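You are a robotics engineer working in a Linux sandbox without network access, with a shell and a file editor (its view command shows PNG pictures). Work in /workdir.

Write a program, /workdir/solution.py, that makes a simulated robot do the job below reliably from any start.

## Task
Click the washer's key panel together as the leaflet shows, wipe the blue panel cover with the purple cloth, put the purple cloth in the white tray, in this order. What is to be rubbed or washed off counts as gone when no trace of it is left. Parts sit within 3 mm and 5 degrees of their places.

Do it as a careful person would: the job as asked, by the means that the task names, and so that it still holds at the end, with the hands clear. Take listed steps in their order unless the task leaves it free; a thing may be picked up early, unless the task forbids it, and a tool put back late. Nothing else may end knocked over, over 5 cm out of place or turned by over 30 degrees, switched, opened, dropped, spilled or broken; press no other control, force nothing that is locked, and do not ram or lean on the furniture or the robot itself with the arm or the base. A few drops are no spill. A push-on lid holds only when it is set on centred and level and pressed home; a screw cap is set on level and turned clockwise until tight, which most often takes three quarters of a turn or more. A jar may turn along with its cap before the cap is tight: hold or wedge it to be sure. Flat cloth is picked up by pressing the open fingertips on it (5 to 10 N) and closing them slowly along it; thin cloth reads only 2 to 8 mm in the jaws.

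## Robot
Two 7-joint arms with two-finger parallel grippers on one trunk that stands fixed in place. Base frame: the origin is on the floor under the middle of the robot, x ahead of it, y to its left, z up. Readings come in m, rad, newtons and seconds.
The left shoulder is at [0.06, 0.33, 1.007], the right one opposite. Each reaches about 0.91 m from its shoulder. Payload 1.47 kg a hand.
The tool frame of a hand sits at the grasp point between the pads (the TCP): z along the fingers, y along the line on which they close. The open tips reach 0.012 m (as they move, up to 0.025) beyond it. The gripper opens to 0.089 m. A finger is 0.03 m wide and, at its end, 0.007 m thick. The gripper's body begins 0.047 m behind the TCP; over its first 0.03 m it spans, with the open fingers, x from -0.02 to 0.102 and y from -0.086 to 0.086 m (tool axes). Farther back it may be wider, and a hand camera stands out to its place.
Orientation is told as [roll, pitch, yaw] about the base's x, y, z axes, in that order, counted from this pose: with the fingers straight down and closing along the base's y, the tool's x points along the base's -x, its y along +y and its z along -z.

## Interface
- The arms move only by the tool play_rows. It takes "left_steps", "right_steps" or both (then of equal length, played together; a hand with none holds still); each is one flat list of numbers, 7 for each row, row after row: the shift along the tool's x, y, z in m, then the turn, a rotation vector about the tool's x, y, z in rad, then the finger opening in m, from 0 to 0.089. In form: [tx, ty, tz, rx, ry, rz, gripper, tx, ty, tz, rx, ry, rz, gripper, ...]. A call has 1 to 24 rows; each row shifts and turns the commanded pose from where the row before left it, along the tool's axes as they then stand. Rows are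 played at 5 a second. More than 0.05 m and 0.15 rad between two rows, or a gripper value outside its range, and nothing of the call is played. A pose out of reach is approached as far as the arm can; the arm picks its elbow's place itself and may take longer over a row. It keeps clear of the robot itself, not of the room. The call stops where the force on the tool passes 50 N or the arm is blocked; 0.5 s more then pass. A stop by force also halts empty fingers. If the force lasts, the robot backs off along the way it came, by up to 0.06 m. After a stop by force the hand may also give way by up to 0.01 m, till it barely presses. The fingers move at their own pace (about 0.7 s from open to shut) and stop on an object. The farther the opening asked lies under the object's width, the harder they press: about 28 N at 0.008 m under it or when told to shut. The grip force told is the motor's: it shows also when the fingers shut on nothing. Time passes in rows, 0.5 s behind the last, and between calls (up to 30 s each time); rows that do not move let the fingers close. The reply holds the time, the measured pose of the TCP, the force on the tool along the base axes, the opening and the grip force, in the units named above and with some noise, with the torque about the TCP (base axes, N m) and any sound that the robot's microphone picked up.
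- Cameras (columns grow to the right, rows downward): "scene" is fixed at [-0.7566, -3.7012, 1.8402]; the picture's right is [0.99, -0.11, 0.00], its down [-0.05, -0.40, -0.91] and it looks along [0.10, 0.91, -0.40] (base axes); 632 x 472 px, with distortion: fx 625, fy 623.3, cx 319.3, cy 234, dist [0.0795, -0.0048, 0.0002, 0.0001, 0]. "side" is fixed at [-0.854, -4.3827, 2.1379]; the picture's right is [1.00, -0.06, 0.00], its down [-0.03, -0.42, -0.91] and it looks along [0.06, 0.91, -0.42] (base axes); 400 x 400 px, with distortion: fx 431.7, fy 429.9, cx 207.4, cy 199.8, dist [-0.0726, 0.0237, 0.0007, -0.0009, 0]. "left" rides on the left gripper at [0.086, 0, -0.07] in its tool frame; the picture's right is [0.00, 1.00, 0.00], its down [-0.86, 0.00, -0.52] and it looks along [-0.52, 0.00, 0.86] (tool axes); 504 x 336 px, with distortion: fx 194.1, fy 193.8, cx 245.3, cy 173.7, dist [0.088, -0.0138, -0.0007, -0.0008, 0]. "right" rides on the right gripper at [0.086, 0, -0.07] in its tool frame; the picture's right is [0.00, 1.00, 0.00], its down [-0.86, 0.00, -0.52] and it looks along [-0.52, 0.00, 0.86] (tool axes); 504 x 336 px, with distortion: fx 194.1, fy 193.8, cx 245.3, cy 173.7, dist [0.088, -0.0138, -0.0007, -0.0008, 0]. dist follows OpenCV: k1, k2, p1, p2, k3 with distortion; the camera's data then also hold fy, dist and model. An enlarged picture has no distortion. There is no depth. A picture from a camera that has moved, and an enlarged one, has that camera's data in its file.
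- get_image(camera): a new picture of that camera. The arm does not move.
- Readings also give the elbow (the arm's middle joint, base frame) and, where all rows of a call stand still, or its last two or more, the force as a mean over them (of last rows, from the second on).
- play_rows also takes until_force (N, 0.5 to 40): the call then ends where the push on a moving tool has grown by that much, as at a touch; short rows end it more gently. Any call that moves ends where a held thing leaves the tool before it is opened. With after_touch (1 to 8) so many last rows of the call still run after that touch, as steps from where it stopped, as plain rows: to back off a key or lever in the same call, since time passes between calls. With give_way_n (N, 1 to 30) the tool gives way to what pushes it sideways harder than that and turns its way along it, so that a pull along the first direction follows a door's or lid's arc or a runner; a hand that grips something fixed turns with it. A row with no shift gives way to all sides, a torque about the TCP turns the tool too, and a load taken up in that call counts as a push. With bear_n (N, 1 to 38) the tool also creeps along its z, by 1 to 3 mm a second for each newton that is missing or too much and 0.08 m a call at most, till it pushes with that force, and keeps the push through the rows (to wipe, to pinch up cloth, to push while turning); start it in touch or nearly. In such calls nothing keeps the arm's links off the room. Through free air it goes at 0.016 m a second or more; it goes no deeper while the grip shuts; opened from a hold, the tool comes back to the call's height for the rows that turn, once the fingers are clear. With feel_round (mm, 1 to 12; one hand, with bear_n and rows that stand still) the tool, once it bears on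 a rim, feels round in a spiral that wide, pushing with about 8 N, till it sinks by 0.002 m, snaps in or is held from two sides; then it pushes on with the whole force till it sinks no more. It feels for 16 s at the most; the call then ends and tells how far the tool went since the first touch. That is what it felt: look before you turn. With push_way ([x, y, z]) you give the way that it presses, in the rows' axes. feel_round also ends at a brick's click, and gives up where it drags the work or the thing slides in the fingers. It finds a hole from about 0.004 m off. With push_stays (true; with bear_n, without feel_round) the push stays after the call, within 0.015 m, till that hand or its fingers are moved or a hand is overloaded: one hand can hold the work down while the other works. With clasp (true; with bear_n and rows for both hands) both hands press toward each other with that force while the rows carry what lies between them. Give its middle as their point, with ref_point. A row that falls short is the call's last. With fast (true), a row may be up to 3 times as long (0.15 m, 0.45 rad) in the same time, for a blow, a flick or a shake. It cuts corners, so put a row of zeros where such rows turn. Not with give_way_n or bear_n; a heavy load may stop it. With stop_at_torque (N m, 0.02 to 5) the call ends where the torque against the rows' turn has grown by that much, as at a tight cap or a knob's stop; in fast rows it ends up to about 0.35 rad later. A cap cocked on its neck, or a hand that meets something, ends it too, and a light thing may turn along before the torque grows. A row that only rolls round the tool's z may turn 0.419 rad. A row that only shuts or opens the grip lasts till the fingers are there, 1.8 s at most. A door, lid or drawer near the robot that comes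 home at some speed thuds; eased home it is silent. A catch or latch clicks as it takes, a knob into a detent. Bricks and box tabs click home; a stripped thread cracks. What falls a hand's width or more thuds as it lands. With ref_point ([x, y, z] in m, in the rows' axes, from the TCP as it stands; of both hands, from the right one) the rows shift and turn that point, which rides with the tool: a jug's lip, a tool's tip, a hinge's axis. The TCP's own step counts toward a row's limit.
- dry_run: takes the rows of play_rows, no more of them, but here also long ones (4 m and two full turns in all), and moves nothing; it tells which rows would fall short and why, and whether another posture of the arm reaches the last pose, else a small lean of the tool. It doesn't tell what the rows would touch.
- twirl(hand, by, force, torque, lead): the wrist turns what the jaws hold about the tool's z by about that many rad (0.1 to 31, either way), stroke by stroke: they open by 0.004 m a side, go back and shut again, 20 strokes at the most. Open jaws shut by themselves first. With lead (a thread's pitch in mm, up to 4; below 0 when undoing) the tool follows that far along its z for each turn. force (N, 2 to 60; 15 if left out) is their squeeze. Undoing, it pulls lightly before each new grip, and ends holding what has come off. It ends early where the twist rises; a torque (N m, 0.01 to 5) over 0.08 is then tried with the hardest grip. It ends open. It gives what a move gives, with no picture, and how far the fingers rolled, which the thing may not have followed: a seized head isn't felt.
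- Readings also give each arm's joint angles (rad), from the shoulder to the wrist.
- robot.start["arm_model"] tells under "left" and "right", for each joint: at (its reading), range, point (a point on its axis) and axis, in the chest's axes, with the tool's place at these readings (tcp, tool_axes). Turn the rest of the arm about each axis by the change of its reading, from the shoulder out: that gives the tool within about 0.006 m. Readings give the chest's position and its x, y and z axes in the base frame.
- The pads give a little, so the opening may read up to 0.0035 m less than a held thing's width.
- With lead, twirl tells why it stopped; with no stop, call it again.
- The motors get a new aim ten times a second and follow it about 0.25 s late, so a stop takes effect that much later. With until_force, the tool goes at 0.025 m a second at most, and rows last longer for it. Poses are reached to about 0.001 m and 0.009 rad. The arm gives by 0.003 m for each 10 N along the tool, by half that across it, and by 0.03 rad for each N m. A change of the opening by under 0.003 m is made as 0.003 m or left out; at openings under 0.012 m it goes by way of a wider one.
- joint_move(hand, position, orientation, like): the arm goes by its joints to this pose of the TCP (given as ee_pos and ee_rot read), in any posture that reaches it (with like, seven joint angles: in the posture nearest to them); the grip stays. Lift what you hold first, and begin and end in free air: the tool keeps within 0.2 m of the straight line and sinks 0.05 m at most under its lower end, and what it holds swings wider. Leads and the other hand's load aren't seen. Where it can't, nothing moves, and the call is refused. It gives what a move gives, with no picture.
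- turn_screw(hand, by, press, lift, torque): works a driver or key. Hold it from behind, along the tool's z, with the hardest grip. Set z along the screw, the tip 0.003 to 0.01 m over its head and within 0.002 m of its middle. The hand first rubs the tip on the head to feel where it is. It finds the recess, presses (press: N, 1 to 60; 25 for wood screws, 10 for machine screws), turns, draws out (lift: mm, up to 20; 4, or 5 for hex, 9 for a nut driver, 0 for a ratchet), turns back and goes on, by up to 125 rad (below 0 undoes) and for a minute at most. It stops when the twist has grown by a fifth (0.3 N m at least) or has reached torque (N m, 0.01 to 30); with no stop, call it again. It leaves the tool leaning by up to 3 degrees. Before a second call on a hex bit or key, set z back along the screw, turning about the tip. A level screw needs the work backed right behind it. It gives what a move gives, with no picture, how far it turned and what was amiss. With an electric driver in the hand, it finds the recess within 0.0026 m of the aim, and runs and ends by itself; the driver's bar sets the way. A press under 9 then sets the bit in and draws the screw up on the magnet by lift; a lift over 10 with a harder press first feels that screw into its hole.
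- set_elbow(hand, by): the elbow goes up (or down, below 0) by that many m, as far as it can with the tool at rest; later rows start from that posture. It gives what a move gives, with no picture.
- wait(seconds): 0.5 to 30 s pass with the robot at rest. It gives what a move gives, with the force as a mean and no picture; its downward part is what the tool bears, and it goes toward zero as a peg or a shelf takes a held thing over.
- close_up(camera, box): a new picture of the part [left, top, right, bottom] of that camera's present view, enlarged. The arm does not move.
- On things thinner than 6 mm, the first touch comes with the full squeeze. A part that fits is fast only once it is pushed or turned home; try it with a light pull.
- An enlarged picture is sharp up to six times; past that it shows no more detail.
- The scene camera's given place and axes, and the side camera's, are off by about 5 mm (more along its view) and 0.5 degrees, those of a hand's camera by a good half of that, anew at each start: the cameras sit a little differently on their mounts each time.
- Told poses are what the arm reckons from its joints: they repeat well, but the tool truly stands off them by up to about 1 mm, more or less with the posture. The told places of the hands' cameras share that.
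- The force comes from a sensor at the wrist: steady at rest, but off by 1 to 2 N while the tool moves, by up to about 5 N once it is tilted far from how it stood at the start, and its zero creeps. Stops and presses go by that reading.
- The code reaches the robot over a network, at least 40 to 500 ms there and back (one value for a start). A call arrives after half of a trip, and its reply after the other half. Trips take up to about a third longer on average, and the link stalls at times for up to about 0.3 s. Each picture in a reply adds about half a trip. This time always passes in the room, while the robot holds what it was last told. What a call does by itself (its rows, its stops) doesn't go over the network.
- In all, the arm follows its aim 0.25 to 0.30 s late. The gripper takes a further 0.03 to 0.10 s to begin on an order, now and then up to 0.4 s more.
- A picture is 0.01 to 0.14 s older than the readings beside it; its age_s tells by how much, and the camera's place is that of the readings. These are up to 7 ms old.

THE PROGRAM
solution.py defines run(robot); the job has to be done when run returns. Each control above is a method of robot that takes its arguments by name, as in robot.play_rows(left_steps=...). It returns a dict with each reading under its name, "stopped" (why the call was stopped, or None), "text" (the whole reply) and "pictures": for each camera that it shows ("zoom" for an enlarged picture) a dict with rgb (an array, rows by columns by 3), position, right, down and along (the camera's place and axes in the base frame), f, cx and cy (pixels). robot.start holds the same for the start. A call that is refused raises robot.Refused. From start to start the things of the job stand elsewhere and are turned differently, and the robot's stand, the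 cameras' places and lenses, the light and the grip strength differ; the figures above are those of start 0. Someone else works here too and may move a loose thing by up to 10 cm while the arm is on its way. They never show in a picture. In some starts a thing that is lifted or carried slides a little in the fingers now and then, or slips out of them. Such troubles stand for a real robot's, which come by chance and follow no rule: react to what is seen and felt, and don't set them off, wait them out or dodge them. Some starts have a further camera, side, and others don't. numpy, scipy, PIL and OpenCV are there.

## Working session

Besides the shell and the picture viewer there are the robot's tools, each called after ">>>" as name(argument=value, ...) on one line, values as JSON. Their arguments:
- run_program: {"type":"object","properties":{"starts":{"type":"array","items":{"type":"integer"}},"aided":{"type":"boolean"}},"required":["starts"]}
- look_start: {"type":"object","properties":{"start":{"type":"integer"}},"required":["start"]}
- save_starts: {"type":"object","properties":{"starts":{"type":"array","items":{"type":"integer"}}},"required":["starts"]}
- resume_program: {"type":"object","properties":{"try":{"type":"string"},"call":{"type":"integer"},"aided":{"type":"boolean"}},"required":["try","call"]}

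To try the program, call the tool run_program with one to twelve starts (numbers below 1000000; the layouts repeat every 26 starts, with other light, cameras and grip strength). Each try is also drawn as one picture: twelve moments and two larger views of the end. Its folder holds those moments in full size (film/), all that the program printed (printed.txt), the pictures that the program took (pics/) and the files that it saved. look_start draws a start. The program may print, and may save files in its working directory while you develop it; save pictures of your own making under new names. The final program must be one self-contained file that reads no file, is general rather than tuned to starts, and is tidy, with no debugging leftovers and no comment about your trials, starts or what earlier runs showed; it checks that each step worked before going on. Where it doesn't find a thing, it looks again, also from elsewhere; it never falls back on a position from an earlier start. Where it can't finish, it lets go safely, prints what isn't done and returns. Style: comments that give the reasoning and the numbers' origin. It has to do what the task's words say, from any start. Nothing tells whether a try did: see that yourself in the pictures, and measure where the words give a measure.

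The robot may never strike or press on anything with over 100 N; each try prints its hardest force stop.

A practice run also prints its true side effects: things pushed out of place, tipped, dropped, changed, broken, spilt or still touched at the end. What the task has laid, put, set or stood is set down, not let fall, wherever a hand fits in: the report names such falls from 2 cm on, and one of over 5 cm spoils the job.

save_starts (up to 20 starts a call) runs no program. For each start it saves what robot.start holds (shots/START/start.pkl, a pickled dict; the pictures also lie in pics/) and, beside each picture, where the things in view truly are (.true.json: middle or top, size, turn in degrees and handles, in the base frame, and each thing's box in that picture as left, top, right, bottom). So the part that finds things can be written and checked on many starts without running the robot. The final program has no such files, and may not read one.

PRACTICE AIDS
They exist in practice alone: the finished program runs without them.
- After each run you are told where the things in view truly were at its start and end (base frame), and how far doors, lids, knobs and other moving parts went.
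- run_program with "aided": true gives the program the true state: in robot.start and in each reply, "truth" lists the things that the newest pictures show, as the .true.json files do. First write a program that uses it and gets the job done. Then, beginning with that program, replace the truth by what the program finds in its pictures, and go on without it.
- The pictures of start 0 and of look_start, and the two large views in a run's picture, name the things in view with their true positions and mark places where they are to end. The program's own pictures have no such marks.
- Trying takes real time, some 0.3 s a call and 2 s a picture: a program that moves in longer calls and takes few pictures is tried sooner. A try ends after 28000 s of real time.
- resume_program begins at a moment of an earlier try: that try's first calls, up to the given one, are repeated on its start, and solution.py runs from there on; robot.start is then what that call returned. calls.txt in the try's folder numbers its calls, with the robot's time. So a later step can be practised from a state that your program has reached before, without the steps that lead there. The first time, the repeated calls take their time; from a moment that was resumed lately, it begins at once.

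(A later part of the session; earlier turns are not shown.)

```bash
cd /workdir; ls; ls dev runs; cat dev/vis.py
```

```text
dev
lay.py
pics
runs
shots
solution.py
start0
dev:
base.py
comp.py
dims.py
ex1.py
ex2.py
ex3.py
ex4.py
ex5.py
ex6.py
hand.py
kin.py
mounts006.pkl
ortho.py
sheet.py
t1.py
vis.py

runs:
002_start1
004_start0
005_start0
006_start1
007_start1
008_start1
009_start1
import numpy as np, cv2
from scipy.spatial import ConvexHull
from scipy.spatial.transform import Rotation as Rot
D = np.radians
MM = 0.001
def rv(v): return Rot.from_rotvec(v).as_matrix()
def rz(a): return rv([0, 0, a])
def unit(v): return v / np.linalg.norm(v, axis=-1, keepdims=True)
CAM_P = np.array([0.086, 0, -0.07])
CAM_R = Rot.from_matrix(np.array([[0, 1, 0], [-0.856, 0, -0.517], [-0.517, 0, 0.856]]).T).as_matrix()
def tip_reach(gap): return -0.030 + np.sqrt(0.055**2 - (gap/2 - 0.0089)**2)
CHANNELS = dict(light=(1/3, 1/3, 1/3), dark=(-1/3, -1/3, -1/3), green=(-.5, 1, -.5), ungreen=(.5, -1, .5), blue=(-1, 0, 1), unblue=(1, 0, -1),
                red=(1, -.5, -.5), beige=(0, 1, 0), orange=(1, 0, -1))
class Shot:
    def __init__(s, pic, gap, mount=np.zeros(6)):
        s.rgb = pic['rgb'].astype(np.float32); s.gap = gap
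        s.f = np.array([pic['f'], pic.get('fy', pic['f'])]); s.c = np.array([pic['cx'], pic['cy']])
        s.dist = np.array(pic.get('dist', np.zeros(5)), float)
        s.toldR = Rot.from_matrix(np.column_stack([pic['right'], pic['down'], pic['along']])).as_matrix()
        s.toldp = np.array(pic['position'], float)
        s.mount(mount); s._ch = {}
    def mount(s, m):
        s.R = s.toldR @ rv(m[3:]); s.p = s.toldp + s.toldR @ m[:3]
        s.hulls = []
        tip = tip_reach(s.gap)
        for sg in (1, -1):
            pts = [(x, sg*(s.gap/2+y), tip+z) for x in (-.016, .016) for y, z in ((-.001, .001), (.009, .001), (-.001, -.06), (.022, -.03), (.04, -.045), (.045, -.06))]
            q = ((np.array(pts) - CAM_P) @ CAM_R - m[:3]) @ rv(m[3:])
            s.hulls.append(ConvexHull(q[:, :2]/q[:, 2:]).equations)
    def rays(s, P):
        q = (P - s.p) @ s.R
        return q[..., :2]/np.maximum(q[..., 2:], 1e-3), q[..., 2]
    def project(s, P):
        xy, z = s.rays(P); x, y = xy[..., 0], xy[..., 1]
        k1, k2, p1, p2, _ = s.dist; r2 = np.minimum(x*x+y*y, 3.5); k = 1+k1*r2+k2*r2*r2
        return np.stack([x*k+2*p1*x*y+p2*(r2+2*x*x), y*k+p1*(r2+2*y*y)+2*p2*x*y], -1)*s.f + s.c
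    def sees(s, P, margin=0.0, border=2):
        xy, z = s.rays(P); uv = s.project(P); h, w = s.rgb.shape[:2]
        ok = (z > 0.02) & (uv[..., 0] > border) & (uv[..., 0] < w-1-border) & (uv[..., 1] > border) & (uv[..., 1] < h-1-border)
        for e in s.hulls:
            ok &= (xy @ e[:, :2].T + e[:, 2]).max(-1) > margin/np.maximum(z, 0.02)
        return ok
    def channel(s, name):
        if name not in s._ch: s._ch[name] = s.rgb @ np.array(CHANNELS[name], np.float32)
        return s._ch[name]
def rect(u, v, du, dv, w): return np.array([[u-du/2, v-dv/2, w], [u+du/2, v-dv/2, w], [u+du/2, v+dv/2, w], [u-du/2, v+dv/2, w]])*MM
def ring(u, v, d, w, n=32):
    a = np.arange(n)*2*np.pi/n
    return np.column_stack([u+d/2*np.cos(a), v+d/2*np.sin(a), np.full(n, w)])*MM
class Shape:
    def __init__(s, name, channel, *loops):
        s.name, s.channel, s.solid, s.V = name, channel, len(loops) > 1, np.vstack(loops)
    def contour(s, eye, step):
        V = s.V
        if s.solid:
            axis = unit(np.clip(eye, V.min(0), V.max(0)) - eye)
            a = unit(np.cross(axis, [0.31, 0.83, 0.46])); b = np.cross(a, axis)
            q = V - eye
            V = V[ConvexHull(np.column_stack([q @ a, q @ b])/(q @ axis)[:, None]).vertices]
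        E = np.roll(V, -1, 0) - V; L = np.linalg.norm(E, axis=1); cum = np.r_[0, np.cumsum(L)]
        n = max(16, int(cum[-1]/step)); at = (np.arange(n)+.5)*cum[-1]/n
        i = np.searchsorted(cum, at)-1
        return V[i] + E[i]*((at-cum[i])/L[i])[:, None], E[i]/L[i][:, None]
def find_edges(shapes, R, t, shot, reach):
    out = []
    eye = R.T @ (shot.p - t)
    for k, sh in enumerate(shapes):
        P, T = sh.contour(eye, 0.002 if np.ptp(sh.V[:, 0]) > 0.05 else 0.001)
        W = P @ R.T + t
        ok = shot.sees(W, reach*0.7, 4)
        if ok.sum() < 2: continue
        P, W, T = P[ok], W[ok], T[ok]
        uv = shot.project(W); tg = unit(shot.project(W + T @ R.T*1e-4) - uv); nm = np.column_stack([-tg[:, 1], tg[:, 0]])
        scale = shot.f[0]/shot.rays(W)[1]
        r = np.maximum(reach*scale, 2.0)
        m = int(min(np.ceil(r.max()*2), 40)); s = np.linspace(-1, 1, 2*m+1)[None]*(r[:, None])
        d = np.maximum(0.75, r[:, None]/m)
        img = shot.channel(sh.channel)
        def at(o):
            acc = 0
            for a in (-1.5, 0, 1.5):
                q = (uv[:, None] + nm[:, None]*o[..., None] + a*tg[:, None]).astype(np.float32)
                acc = acc + cv2.remap(img, q[..., 0], q[..., 1], cv2.INTER_CUBIC, borderMode=cv2.BORDER_REPLICATE)
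            return acc/3
        g = at(s-d) - at(s+d)
        peak = (g[:, 1:-1] >= g[:, :-2]) & (g[:, 1:-1] >= g[:, 2:])
        j = np.argmax(np.where(peak, g[:, 1:-1]*np.exp(-0.5*(s[:, 1:-1]/r[:, None])**2), -1e3), 1)+1
        i = np.arange(len(j)); g0, g1, g2 = g[i, j-1], g[i, j], g[i, j+1]
        off = s[i, j] + np.clip(0.5*(g0-g2)/np.minimum(g0-2*g1+g2, -1e-6), -1, 1)*r/m
        good = peak[i, j-1] & (g1 > 3)
        out.append(dict(P=P, uv=uv+nm*off[:, None], nm=nm, scale=scale, g=np.where(good, g1, 0), k=np.full(len(P), k)))
    return {key: np.concatenate([o[key] for o in out]) for key in out[0]} if out else None
class Fit: pass
def fit(shapes, R, t, shots, sigma, reaches=(5, 3, 1.5, 0.8)):
    R0, t0, x = R, t, np.zeros(6)
    def pose(x): return rv(x[3:]) @ R0, t0 + x[:3]
    prior = np.diag(1/np.array(sigma)**2)
    for reach in reaches:
        found = [(sh, find_edges(shapes, *pose(x), sh, reach*MM)) for sh in shots]
        found = [(sh, e) for sh, e in found if e is not None]
        if not found: return None
        def resid(x):
            R, t = pose(x)
            return np.concatenate([((sh.project(e['P'] @ R.T + t) - e['uv'])*e['nm']).sum(1)/e['scale'] for sh, e in found])
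        g = np.concatenate([e['g'] for _, e in found]); px = 1/np.concatenate([e['scale'] for _, e in found])
        noise = np.hypot(0.25*px, 0.00005)
        for it in range(5):
            r = resid(x)
            if it % 3 == 0: J = np.column_stack([(resid(x+1e-5*d)-r)/1e-5 for d in np.eye(6)])
            c = np.maximum(reach*MM*(0.6, 0.4, 0.3, 0.2, 0.2)[it], 1.5*noise)
            w = np.minimum(g/12, 1)/(1+(r/c)**2)**2/noise**2/4
            H = J.T @ (J*w[:, None])
            x = x - np.linalg.solve(H+prior, J.T @ (w*r) + prior @ x)
    f = Fit(); f.R, f.t = pose(x); f.H = H; f.r = resid(x); f.found = found; f.g = g
    f.good = (g > 0) & (np.abs(f.r) < np.maximum(0.0004, 0.6*px)); f.share = f.good.mean(); f.n = int(f.good.sum())
    f.k = np.concatenate([e['k'] for _, e in found]); f.P = np.concatenate([e['P'] for _, e in found])
    return f
def draw(shapes, R, t, shot, f=None, k=2):
    im = cv2.resize(shot.rgb.astype(np.uint8)[:, :, ::-1], None, fx=k, fy=k, interpolation=cv2.INTER_CUBIC)
    for sh in shapes:
        P, _ = sh.contour(R.T @ (shot.p-t), 0.002); W = P @ R.T + t
        for (u, v), ok in zip(shot.project(W), shot.sees(W)):
            if abs(u) < 2000 and abs(v) < 2000: cv2.circle(im, (int(round(((u+.5)*k-.5)*8)), int(round(((v+.5)*k-.5)*8))), 6, (0, 255, 255) if ok else (0, 0, 255), -1, cv2.LINE_AA, 3)
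    return im
KEYS = (10, 40, 70, 100, 133, 165)
COVER = [Shape('out', 'blue', rect(0, 0, 381, 57, 14))] + [Shape(f'h{i}', 'unblue', ring(u, 0, 21, 14)) for i, u in enumerate(KEYS)]
BOARD = [Shape('out', 'green', rect(0, 0, 360, 38, 0), rect(0, 0, 360, 38, 1.6)),
         Shape('hl', 'ungreen', ring(-172, 0, 7.2, 1.6)), Shape('hr', 'ungreen', ring(149, 12.5, 7.2, 1.6)),
         Shape('relay', 'ungreen', rect(-22.8, 0, 21.8, 21.8, 1.6), rect(-22.8, 0, 21.8, 21.8, 14.6)),
         Shape('head', 'ungreen', rect(-105, 5, 40, 6, 1.6), rect(-105, 5, 40, 6, 5), rect(-105, 5, 37.6, 3.6, 6.2))] + \
        [Shape(f's{i}', 'ungreen', rect(u, 0, 12, 12, 6.6)) for i, u in enumerate(KEYS)]
SHELL = [Shape('out', 'beige', rect(0, 0, 374, 50, 24)), Shape('in', 'dark', rect(0, 0, 368, 44, 24)),
         Shape('pl', 'light', ring(-172, 0, 6, 21.3)), Shape('pr', 'light', ring(149, 12.5, 6, 21.3))]
DISPLAY = [Shape('out', 'dark', rect(0, 0, 100, 28, 0), rect(0, 0, 100, 28, 12)),
           Shape('tri', 'orange', np.array([[-6.9, -6.7, 12], [2.1, -6.7, 12], [-2.4, 5.6, 12]])*MM)] + \
          [Shape('cell', 'blue', rect(u, v, 10.5, 6.05, 12)) for u in (-34.25, -18.7, 14.05, 31.45) for v in (-3.9, 3.85)]
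def cap(ch): return [Shape('out', ch, ring(0, 0, 20, 0), ring(0, 0, 20, 19.3), ring(0, 0, 18.6, 20))]
from scipy.optimize import least_squares
def hand_eye(obs, sp=0.0003, sr=D(0.1)):
    R0, t0 = obs[0][2].R, obs[0][2].t
    Ws = []
    for Rc, pc, f in obs:
        A = np.eye(6); d = f.t - (pc - Rc @ CAM_R.T @ CAM_P); A[:3, 3:] = np.array([[0, d[2], -d[1]], [-d[2], 0, d[0]], [d[1], -d[0], 0]])
        C = 9*np.linalg.inv(f.H + np.eye(6)) + A @ np.diag([sp**2]*3+[sr**2]*3) @ A.T
        Ws.append(np.linalg.cholesky(np.linalg.inv(C)).T)
    def res(x, raw=False):
        R, t = rv(x[9:]) @ R0, t0 + x[6:9]; out = []
        for (Rc, pc, f), W in zip(obs, Ws):
            B = Rc @ rv(x[3:6]).T @ Rc.T
            e = np.r_[B @ (t - pc - Rc @ x[:3]) + pc - f.t, Rot.from_matrix(B @ R @ f.R.T).as_rotvec()]
            out.append(e if raw else W @ e)
        return np.array(out) if raw else np.r_[np.concatenate(out), x[:3]/0.005, x[3:6]/D(0.6)]
    s = least_squares(res, np.zeros(12), x_scale=1e-3)
    return s.x[:6], rv(s.x[9:]) @ R0, t0 + s.x[6:9], res(s.x, True), np.sqrt(np.diag(np.linalg.inv(s.jac.T @ s.jac)))
```

```bash
cd /workdir; cat dev/hand.py; echo ------; cat dev/ex5.py; echo -----; cat dev/sheet.py; echo ----; cat dev/t1.py
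```

```text
import pickle
np.set_printoptions(suppress=True, linewidth=170, precision=4)
UP = np.array([0, 0, 1.0])
def told_rot(rpy): return Rot.from_euler('xyz', rpy).as_matrix() @ np.diag([-1.0, 1.0, -1.0])
def attitude(heading=0.0, tilt=0.0): return rz(heading) @ rv([0, -tilt, 0]) @ np.diag([1.0, -1.0, -1.0])
def yaw_of(R): return np.arctan2(R[1, 0], R[0, 0])
def show(R, t): return f"{(t*1000).round(2)} {np.degrees(Rot.from_matrix(R).as_euler('xyz')).round(2)}"
SHOTS = []
def keep(name, pic, last=None):
    SHOTS.append((name, pic, last)); pickle.dump(SHOTS, open('shots.pkl', 'wb'))
class Hand:
    def __init__(s, robot, side):
        s.r, s.side, s.mount = robot, side, np.zeros(6)
        s.read(robot.start); s.aim = 0.089 if s.gap > 0.085 else s.gap; s.cp, s.cR = s.p, s.R
    def read(s, r):
        s.last = r; s.p = np.array(r[s.side+'_ee_pos']); s.R = told_rot(r[s.side+'_ee_rot'])
        s.gap = r[s.side+'_finger_gap']; s.force = np.array(r[s.side+'_wrist_force']); s.torque = np.array(r[s.side+'_torque'])
        s.notes = [l for l in r['text'].split('\n') if not l.startswith(('left_', 'right_', 'chest', 'time', 'head pan')) and 'joints allow' not in l]
        return r
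    def say(s, tag=''): print(f'  [{tag}] t={s.last["time"]} p={(s.p*1000).round(1)} dc={((s.p-s.cp)*1000).round(1)} dr={np.degrees(Rot.from_matrix(s.R@s.cR.T).as_rotvec()).round(1)} gap={s.gap} F={s.force} T={s.torque}', [n[:230] if 'as much as' not in n else n[:17] for n in s.notes])
    def rows(s, p, R, step=0.045, ang=0.14):
        r = Rot.from_matrix(s.cR.T @ R).as_rotvec(); d = np.array(p) - s.cp
        n = int(max(1, np.ceil(np.linalg.norm(d)/step-1e-6), np.ceil(np.linalg.norm(r)/ang)))
        return [[*((s.cR @ rv(r*i/n)).T @ d/n), *(r/n), s.aim] for i in range(n)]
    def still(s, n): return [[0, 0, 0, 0, 0, 0, s.aim]]*n
    def play(s, rows, **k):
        for i in range(0, len(rows), 24):
            part = rows[i:i+24]; p0 = s.cp
            s.read(s.r.play_rows(**{s.side+'_steps': [float(v) for r in part for v in r]}, **k))
            for r in part: s.cp, s.cR = s.cp + s.cR @ r[:3], s.cR @ rv(r[3:6])
            if s.last['stopped']:
                d = s.cp - p0
                s.cp = p0 + d*((s.p-p0) @ d)/max(d @ d, 1e-12)
                break
        return s.last
    def go(s, p=None, R=None, gap=None, step=0.045, **k):
        p = s.cp if p is None else np.array(p); R = s.cR if R is None else R; s.aim = s.aim if gap is None else gap
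        s.play(s.rows(p, R, step) + ([] if k else s.still(3)), **k)
        if not k and (s.notes or np.linalg.norm(s.p-p) > 0.0012): s.say(f'go')
    def bear(s, n, rows=10, **k):
        s.play(s.still(rows), bear_n=n, push_way=[float(v) for v in s.cR.T @ -UP], **k); s.say(f'bear {n}')
    def resync(s):
        s.play(s.still(2)); s.say('resync'); s.cp, s.cR = s.p, s.R
    def grip(s, gap): s.aim = gap; s.play(s.still(3))
    def wait(s, t=0.5): s.read(s.r.wait(seconds=t))
    def now(s): return s.R @ s.held[0], s.p + s.R @ s.held[1]
    def hold(s, pose): s.held = (s.R.T @ pose[0], s.R.T @ (pose[1]-s.p))
    def bring(s, goal, **k):
        Rt = goal[0] @ s.held[0].T; s.go(goal[1] - Rt @ s.held[1], Rt, **k)
    def nudge(s, pose, goal, **k):
        Q = goal[0] @ pose[0].T; s.go(goal[1] + Q @ (s.cp - pose[1]), Q @ s.cR, **k)
    def turn_home(s):
        q = s.last[s.side+'_joint angles'][6]
        s.play([[0, 0, 0, 0, 0, -np.sign(q)*(1 if s.side == 'right' else -1)*np.pi/8, s.aim]]*8)
    def view(s, target, dist, heading=0.0, tilt=D(31)):
        R = attitude(heading, tilt); s.go(np.array(target) - R @ (CAM_P + dist*CAM_R[:, 2]), R)
    def look(s, name, spots=(), wide=True):
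        pic = s.r.get_image(camera=s.side)['pictures'][s.side]; keep(name, pic, dict(gap=s.gap, mount=s.mount, side=s.side))
        out = [Shot(pic, s.gap, s.mount)]
        for i, (P, h) in enumerate(spots):
            u, v = out[0].project(np.array(P)); u = np.clip(u, h, 504-h); v = np.clip(v, h*2/3, 336-h*2/3)
            z = s.r.close_up(camera=s.side, box=[int(u-h), int(v-h*2/3), int(u+h), int(v+h*2/3)])['pictures']['zoom']
            keep(f'{name}_{i}', z, dict(gap=s.gap, mount=s.mount, side=s.side)); out.append(Shot(z, s.gap, s.mount))
        return out
def truth(robot, name, r=None): return [t for t in (r or robot.start)['truth'] if t['name'] == name]
def tpose(t): return rz(D(t['yaw'])), np.array([t['centre'][0], t['centre'][1], t['foot_top_z'][0]])
def at(pose, u=0, v=0, w=0): return pose[1] + pose[0] @ np.array([u, v, w])*MM
FREE = [.01, .01, .01, .05, .05, .05]
FLAT = [.01, .01, .002, .004, .004, .05]
def pinch(R, gap, corner):
    "TCP that puts the finger's lowest edge at the given point"
    return np.array(corner) - R @ np.array([-0.015, 0, tip_reach(gap)])

def flat(f): return rz(yaw_of(f.R)), f.t
def servo(H, shapes, goal, name, spots, sigma=FREE, n=3):
    for i in range(n):
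        b = H.now(); f = fit(shapes, *b, H.look(f'{name}{i}', [(at(b, *s[:3]), s[3]) for s in spots]), sigma)
        print(name, 'expected', show(*b), 'seen', show(f.R, f.t), round(f.share, 2), f.n)
        H.hold((f.R, f.t))
        if np.linalg.norm(f.t-goal[1]) < 0.0003 and Rot.from_matrix(f.R @ goal[0].T).magnitude() < D(0.3): break
        H.nudge((f.R, f.t), goal)
------
def run(robot):
    R = Hand(robot, 'right'); L = Hand(robot, 'left')
    L.mount = np.r_[np.array([-2.43, -1.27, -1.47])*MM, D([-0.08, 0, 0.1])]; R.mount = np.r_[np.array([0.98, 0.03, 7.37])*MM, D([-0.01, 0.22, 0.12])]
    bd = tpose(truth(robot, 'green circuit board')[0]); sh = (rz(D(-90)), np.array([.76, .05, .752]))
    dp = tpose(truth(robot, 'black display block')[0])
    L.turn_home(); R.turn_home()
    L.view(at(sh, 0, 0, 24), 0.18)
    for i in range(3): L.say('settle'); L.wait(0.5)
    f = fit(SHELL, *sh, L.look('sh', [(at(sh, -165, 0, 24), 50), (at(sh, 160, 0, 24), 50)]), FLAT); print('shell', show(f.R, f.t), f.share); sh = flat(f)
    A = attitude(yaw_of(bd[0])+D(90), D(15))
    L.go(pinch(A, 0.03, at(bd, -22.6, -45, 70)), A, 0.03)
    f = fit(BOARD, *bd, L.look('bd'), FLAT); bd = flat(f); print('board', show(f.R, f.t), f.share)
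    A = attitude(yaw_of(bd[0])+D(90), D(15))
    L.go(pinch(A, 0.03, at(bd, -22.6, -12.5, 25)), A)
    L.go(pinch(A, 0.03, at(bd, -22.6, -12.5, 3.6)), A, step=0.005, until_force=3); L.say('down')
    L.grip(0); L.say('grip'); L.hold(bd)
    L.go(L.cp + UP*0.045, step=0.01)
    goal = (sh[0], at(sh, 0, 0, 30))
    L.bring(goal, step=0.02); servo(L, BOARD, goal, 'held', [])
    L.go(L.cp - UP*0.03, step=0.002, until_force=4); L.say('touch'); print('    board', show(*L.now()))
    for n in (8, 16, 24, 32):
        L.bear(n); print('    board', show(*L.now()))
        if 'click' in L.last['text']: break
    L.resync(); print('    board', show(*L.now()))
    L.grip(0.03); L.say('open'); L.go(L.cp + UP*0.05, step=0.01)
    L.go(gap=0.089); L.view(at(sh, -100, 0, 24), 0.16)
    ss = L.look('end', [(at(sh, -150, 0, 12), 70), (at(sh, -60, 0, 12), 70)])
    f = fit(BOARD, sh[0], at(sh, 0, 0, 6), ss, FREE); print('board', show(f.R, f.t), f.share)
    f = fit(SHELL, *sh, ss, FREE); print('shell', show(f.R, f.t), f.share)
    L.go([0.5, 0.3, 0.95], attitude(0, D(15)))
    # display, right hand
    R.view(at(dp, 0, 0, 12), 0.17)
    f = fit(DISPLAY, *dp, R.look('dp', [(at(dp, 0, 0, 12), 75)]), FLAT); dp = flat(f); print('disp', show(f.R, f.t), f.share)
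    A = attitude(yaw_of(dp[0])+np.pi, D(10))
    R.go(pinch(A, 0.045, at(dp, 12, 0, 50)), A, 0.045)
    R.go(pinch(A, 0.045, at(dp, 12, 0, 2)), A, step=0.005, until_force=3); R.say('down')
    R.grip(0); R.say('grip'); R.hold(dp); R.go(R.cp + UP*0.15, step=0.02)
    R.bring((rz(D(-90)), np.array([0.6, 0.0, 0.98])), step=0.03)
    L.go([0.5, 0.25, 0.9], attitude(D(-20), D(15)))
    L.go(L.cp, attitude(D(-20), D(15)))
    R.bring((rv([D(70), 0, 0]) @ rz(D(-90)), np.array([0.56, 0.0, 0.9])), step=0.03)
    L.go([0.55, 0.22, 0.9], attitude(D(-70), D(60)))
    L.go([0.56, 0.13, 0.84], attitude(D(-90), D(100)))
    L.look('under', [(R.now()[1], 80)])
    L.go([0.55, 0.3, 0.95], attitude(D(-60), D(40)))
    R.bring((rz(D(-90)), np.array([0.6, 0.0, 0.95])), step=0.03)
    R.bring((rz(D(-90)), np.array([0.665, 0.0, 0.76])), step=0.03)
    R.go(R.cp - UP*0.03, step=0.002, until_force=3); R.say('set'); dp = R.now()
    R.grip(0.045); R.go(R.cp + UP*0.06); R.go([0.5, -0.3, 0.95], attitude(0, D(15)))
    L.go([0.55, 0.2, 0.92], attitude(D(-90), D(20)))
    A = attitude(D(-90), D(20))
    L.go(pinch(A, 0.045, at(dp, -35, 0, 70)), A, 0.045)
    f = fit(DISPLAY, *dp, L.look('dpl', [(at(dp, 0, 0, 12), 75)]), FLAT); dp = flat(f); print('disp', show(f.R, f.t), f.share)
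    A = attitude(yaw_of(dp[0]), D(20))
    L.go(pinch(A, 0.045, at(dp, -5, 0, 30)), A)
    L.go(pinch(A, 0.045, at(dp, -5, 0, 3)), A, step=0.005, until_force=3); L.say('down')
    L.grip(0); L.say('grip'); L.hold(dp); L.go(L.cp + UP*0.045, step=0.01)
    goal = (sh[0], at(sh, -107, 0, 30))
    L.bring(goal, step=0.02); servo(L, DISPLAY, goal, 'hd', [(0, 0, 12, 90)], [.005, .005, .003, .03, .05, .03])
    L.go(L.cp - UP*0.03, step=0.002, until_force=4); L.say('touch'); print('    disp', show(*L.now()))
    L.look('dtouch', [(L.now()[1], 90)])
    for n in (8, 16, 24, 32):
        L.bear(n); print('    disp', show(*L.now()))
        if 'click' in L.last['text']: break
    L.resync(); print('    disp', show(*L.now()))
    L.grip(0.031); L.say('open'); L.go(L.cp + UP*0.05, step=0.005, until_force=6); L.say('up')
    L.go(gap=0.089); L.view(at(sh, -100, 0, 24), 0.16, D(-45))
    ss = L.look('end2', [(at(sh, -107, 0, 12), 90)])
    f = fit(DISPLAY, sh[0], at(sh, -107, 0, 9), ss, FREE); print('disp', show(f.R, f.t), f.share)
    f = fit(SHELL, *sh, ss, FREE); print('shell', show(f.R, f.t), f.share)
-----
import sys, pickle, cv2, numpy as np, re
def sheet(run, pat, out='pics/a.png', cols=3, w=504):
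    S = pickle.load(open(run+'/shots.pkl', 'rb')); ims = []
    for n, p, r in S:
        if re.search(pat, n):
            im = p["rgb"][:, :, ::-1].copy(); im = cv2.rotate(im, cv2.ROTATE_180) if p["right"][1] > 0.5 else im
            k = min(w/im.shape[1], w*2/3/im.shape[0]); im = cv2.resize(im, None, fx=k, fy=k, interpolation=cv2.INTER_CUBIC)
            c = np.zeros((int(w*2/3)+1, w+1, 3), np.uint8); c[:im.shape[0], :im.shape[1]] = im
            cv2.putText(c, n, (4, 16), 0, 0.5, (0, 255, 255), 1); ims.append(c)
    while len(ims) % cols: ims.append(np.zeros_like(ims[0]))
    cv2.imwrite(out, np.vstack([np.hstack(ims[i:i+cols]) for i in range(0, len(ims), cols)]))
if __name__ == '__main__':
    a = sys.argv
    sheet(a[1], a[2], a[3] if len(a) > 3 else 'pics/a.png', int(a[4]) if len(a) > 4 else 3, int(a[5]) if len(a) > 5 else 504)
----
import sys, pickle, re, time; sys.path.insert(0, 'dev')
from vis import *
def groups(run):
    G = {}
    for n, p, r in pickle.load(open(run+'/shots.pkl', 'rb')):
        G.setdefault(n.split('_')[0], []).append((p, r))
    return G
def shots(g, m=np.zeros(6)): return [Shot(p, r.get('gap', 0.0888), m) for p, r in g]
def report(shapes, f, ss):
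    "per shape: shift u, v and growth u, v in mm"
    out = {}
    rows = []
    for sh, e in f.found:
        W = e['P'] @ f.R.T + f.t; uv = sh.project(W)
        J = np.column_stack([((sh.project(W+f.R[:, i]*1e-5)-uv)*e['nm']).sum(1)/1e-5/e['scale'] for i in range(3)])
        rows.append(np.column_stack([J, e['scale']]))
    return np.vstack(rows)
if __name__ == '__main__':
    G = groups('runs/006_start1'); ims = []
    free = [.01, .01, .01, .05, .05, .05]
    for n, g in G.items():
        if 'cv' in n:
            ss = shots(g); t0 = time.time()
            f = fit(COVER, rz(D(-86)), np.array([.572, .05, .74]), ss, free, (6, 4, 2, 1, .8))
            print(n, f.t.round(4), np.degrees(Rot.from_matrix(f.R).as_euler('xyz')).round(2), f.n, round(f.share, 2), round(time.time()-t0, 2))
            if n in ('Lcv0', 'Rcv3'): ims += [draw(COVER, f.R, f.t, s, k=1.3) for s in ss]
    ims = [cv2.resize(i, (655, 437)) for i in ims]
    cv2.imwrite('pics/a.png', np.vstack([np.hstack(ims[:3]), np.hstack(ims[3:])]))
def ortho(shots_, R, t, hu, hv, res):
    us = np.arange(-hu, hu, res)+res/2; vs = -(np.arange(-hv, hv, res)+res/2)
    U, V = np.meshgrid(us, vs); P = np.stack([U, V, 0*U], -1)*MM @ R.T + t
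    out = np.zeros(U.shape+(3,), np.uint8)
    for s in shots_:
        uv = s.project(P).astype(np.float32); h, w = s.rgb.shape[:2]
        ok = (uv[..., 0] > 0) & (uv[..., 0] < w-1) & (uv[..., 1] > 0) & (uv[..., 1] < h-1)
        out[ok] = np.clip(cv2.remap(s.rgb, uv[..., 0], uv[..., 1], cv2.INTER_CUBIC), 0, 255)[ok]
    return out[:, :, ::-1].copy()
```

View /workdir/start0/pics/000_right.png

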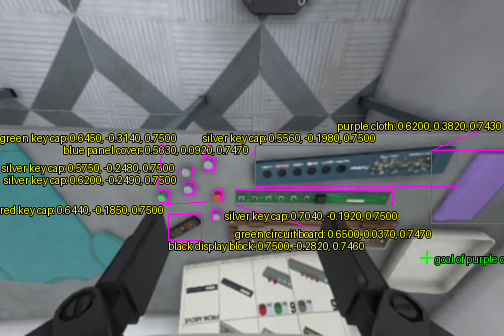

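```bash
cd /workdir; ls runs/007_start1 runs/008_start1; cat runs/007_start1/calls.txt | head -120; cat shots/1/pics/*right*.true.json | head -c 5000; nproc; free -g
```

```text
runs/007_start1:
calls.txt
film
film.png
pics
printed.txt
shots.pkl
solution.py

runs/008_start1:
calls.txt
film
film.png
pics
printed.txt
shots.pkl
solution.py
1 2.2 s play_rows
2 4.4 s play_rows
3 7.0 s play_rows
4 8.4 s play_rows
5 10.8 s play_rows
6 11.9 s wait
7 13.1 s play_rows
8 14.5 s play_rows
9 15.7 s play_rows
10 16.9 s play_rows
11 18.3 s play_rows
12 19.9 s play_rows
13 21.4 s play_rows
14 23.7 s play_rows
15 24.8 s wait
16 26.2 s play_rows
17 27.8 s play_rows
18 29.2 s play_rows
19 31.6 s play_rows
20 32.6 s wait
21 34.0 s play_rows
22 36.1 s play_rows
23 37.5 s play_rows
24 39.8 s play_rows
25 40.8 s wait
26 42.0 s play_rows
27 43.5 s play_rows
28 44.7 s play_rows
29 45.9 s play_rows
30 47.3 s play_rows
31 48.9 s play_rows
32 50.3 s play_rows
33 52.6 s play_rows
34 53.6 s wait
35 55.0 s play_rows
36 56.8 s play_rows
37 58.2 s play_rows
38 60.6 s play_rows
39 61.6 s wait
40 63.1 s play_rows
41 65.3 s play_rows
42 67.7 s play_rows
43 67.8 s get_image
44 67.9 s close_up
45 68.0 s close_up
46 69.9 s play_rows
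47 70.0 s get_image
48 70.1 s close_up
49 71.8 s play_rows
50 73.5 s play_rows
51 73.6 s get_image
52 73.7 s close_up
53 75.2 s play_rows
54 77.4 s play_rows
55 79.8 s play_rows
56 79.8 s get_image
57 79.9 s close_up
58 80.0 s close_up
59 81.7 s play_rows
60 81.8 s get_image
61 83.3 s play_rows
62 83.3 s get_image
63 84.9 s play_rows
64 86.9 s play_rows
65 88.3 s play_rows
66 89.9 s play_rows
67 91.3 s play_rows
68 92.9 s play_rows
69 94.4 s play_rows
70 94.5 s get_image
71 95.9 s play_rows
72 97.3 s play_rows
73 98.7 s play_rows
74 100.1 s play_rows
75 101.5 s play_rows
76 103.0 s play_rows
77 104.4 s play_rows
78 105.8 s play_rows
79 108.0 s play_rows
80 110.4 s play_rows
81 112.2 s play_rows
82 114.0 s play_rows
83 114.1 s get_image
84 114.2 s close_up
85 114.3 s close_up
{"time_s": 0.0, "things": [{"name": "green circuit board", "centre": [0.668, 0.113, 0.747], "size": [0.36, 0.038, 0.015], "yaw": -87.0, "tilt": 0, "foot_top_z": [0.74, 0.755]}, {"name": "black display block", "centre": [0.76, -0.252, 0.746], "size": [0.1, 0.028, 0.012], "yaw": -126.0, "tilt": 0, "foot_top_z": [0.74, 0.752], "box": [393, 227, 439, 258]}, {"name": "blue panel cover", "centre": [0.572, 0.05, 0.747], "size": [0.381, 0.057, 0.014], "yaw": -86.0, "tilt": 0, "foot_top_z": [0.74, 0.754]}, {"name": "silver key cap", "centre": [0.624, -0.27, 0.75], "size": [0.02, 0.02, 0.02], "yaw": 175.0, "tilt": 0, "foot_top_z": [0.74, 0.76], "box": [430, 186, 451, 201]}, {"name": "silver key cap", "centre": [0.661, -0.128, 0.75], "size": [0.02, 0.02, 0.02], "yaw": 178.0, "tilt": 0, "foot_top_z": [0.74, 0.76], "box": [502, 203, 522, 217]}, {"name": "silver key cap", "centre": [0.546, -0.228, 0.75], "size": [0.02, 0.02, 0.02], "yaw": -179.0, "tilt": 0, "foot_top_z": [0.74, 0.76], "box": [483, 146, 511, 162]},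 {"name": "silver key cap", "centre": [0.671, -0.169, 0.75], "size": [0.02, 0.02, 0.02], "yaw": -159.0, "tilt": 0, "foot_top_z": [0.74, 0.76], "box": [475, 206, 498, 220]}, {"name": "red key cap", "centre": [0.649, -0.215, 0.75], "size": [0.02, 0.02, 0.02], "yaw": 168.0, "tilt": 0, "foot_top_z": [0.74, 0.76], "box": [455, 197, 478, 211]}, {"name": "green key cap", "centre": [0.558, -0.283, 0.75], "size": [0.02, 0.02, 0.02], "yaw": 152.0, "tilt": 0, "foot_top_z": [0.74, 0.76], "box": [442, 153, 466, 169]}, {"name": "purple cloth", "centre": [0.62, 0.382, 0.743], "corners": [[0.53, 0.336, 0.743], [0.711, 0.334, 0.742], [0.709, 0.424, 0.742], [0.53, 0.426, 0.742]], "top_z": 0.749, "own_corners": [[0.53, 0.426, 0.742], [0.531, 0.425, 0.745], [0.71, 0.421, 0.745], [0.709, 0.424, 0.742]], "lies_open": 0.56}, {"name": "panel tray", "top": [0.86, 0.385, 0.744], "size": [0.174, 0.229], "yaw": -90.0}, {"name": "teal t-shirt", "centre": [0.771, -0.689, 0.742], "corners": [[0.565, -0.887, 0.742], [0.92, -0.923, 0.743], [0.85, -0.424, 0.743], [0.518, -0.557, 0.742]], "top_z": 0.748, "own_corners": [[0.565, -0.887, 0.742], [0.518, -0.557, 0.742], [0.85, -0.424, 0.743], [0.92, -0.923, 0.743]], "lies_open": 1.0, "neck": [0.972, -0.661, 0.742], "box": [92, 138, 327, 300]}]}2
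               total        used        free      shared  buff/cache   available
Mem:               3           0           3           0           0           3
Swap:              0           0           0
```

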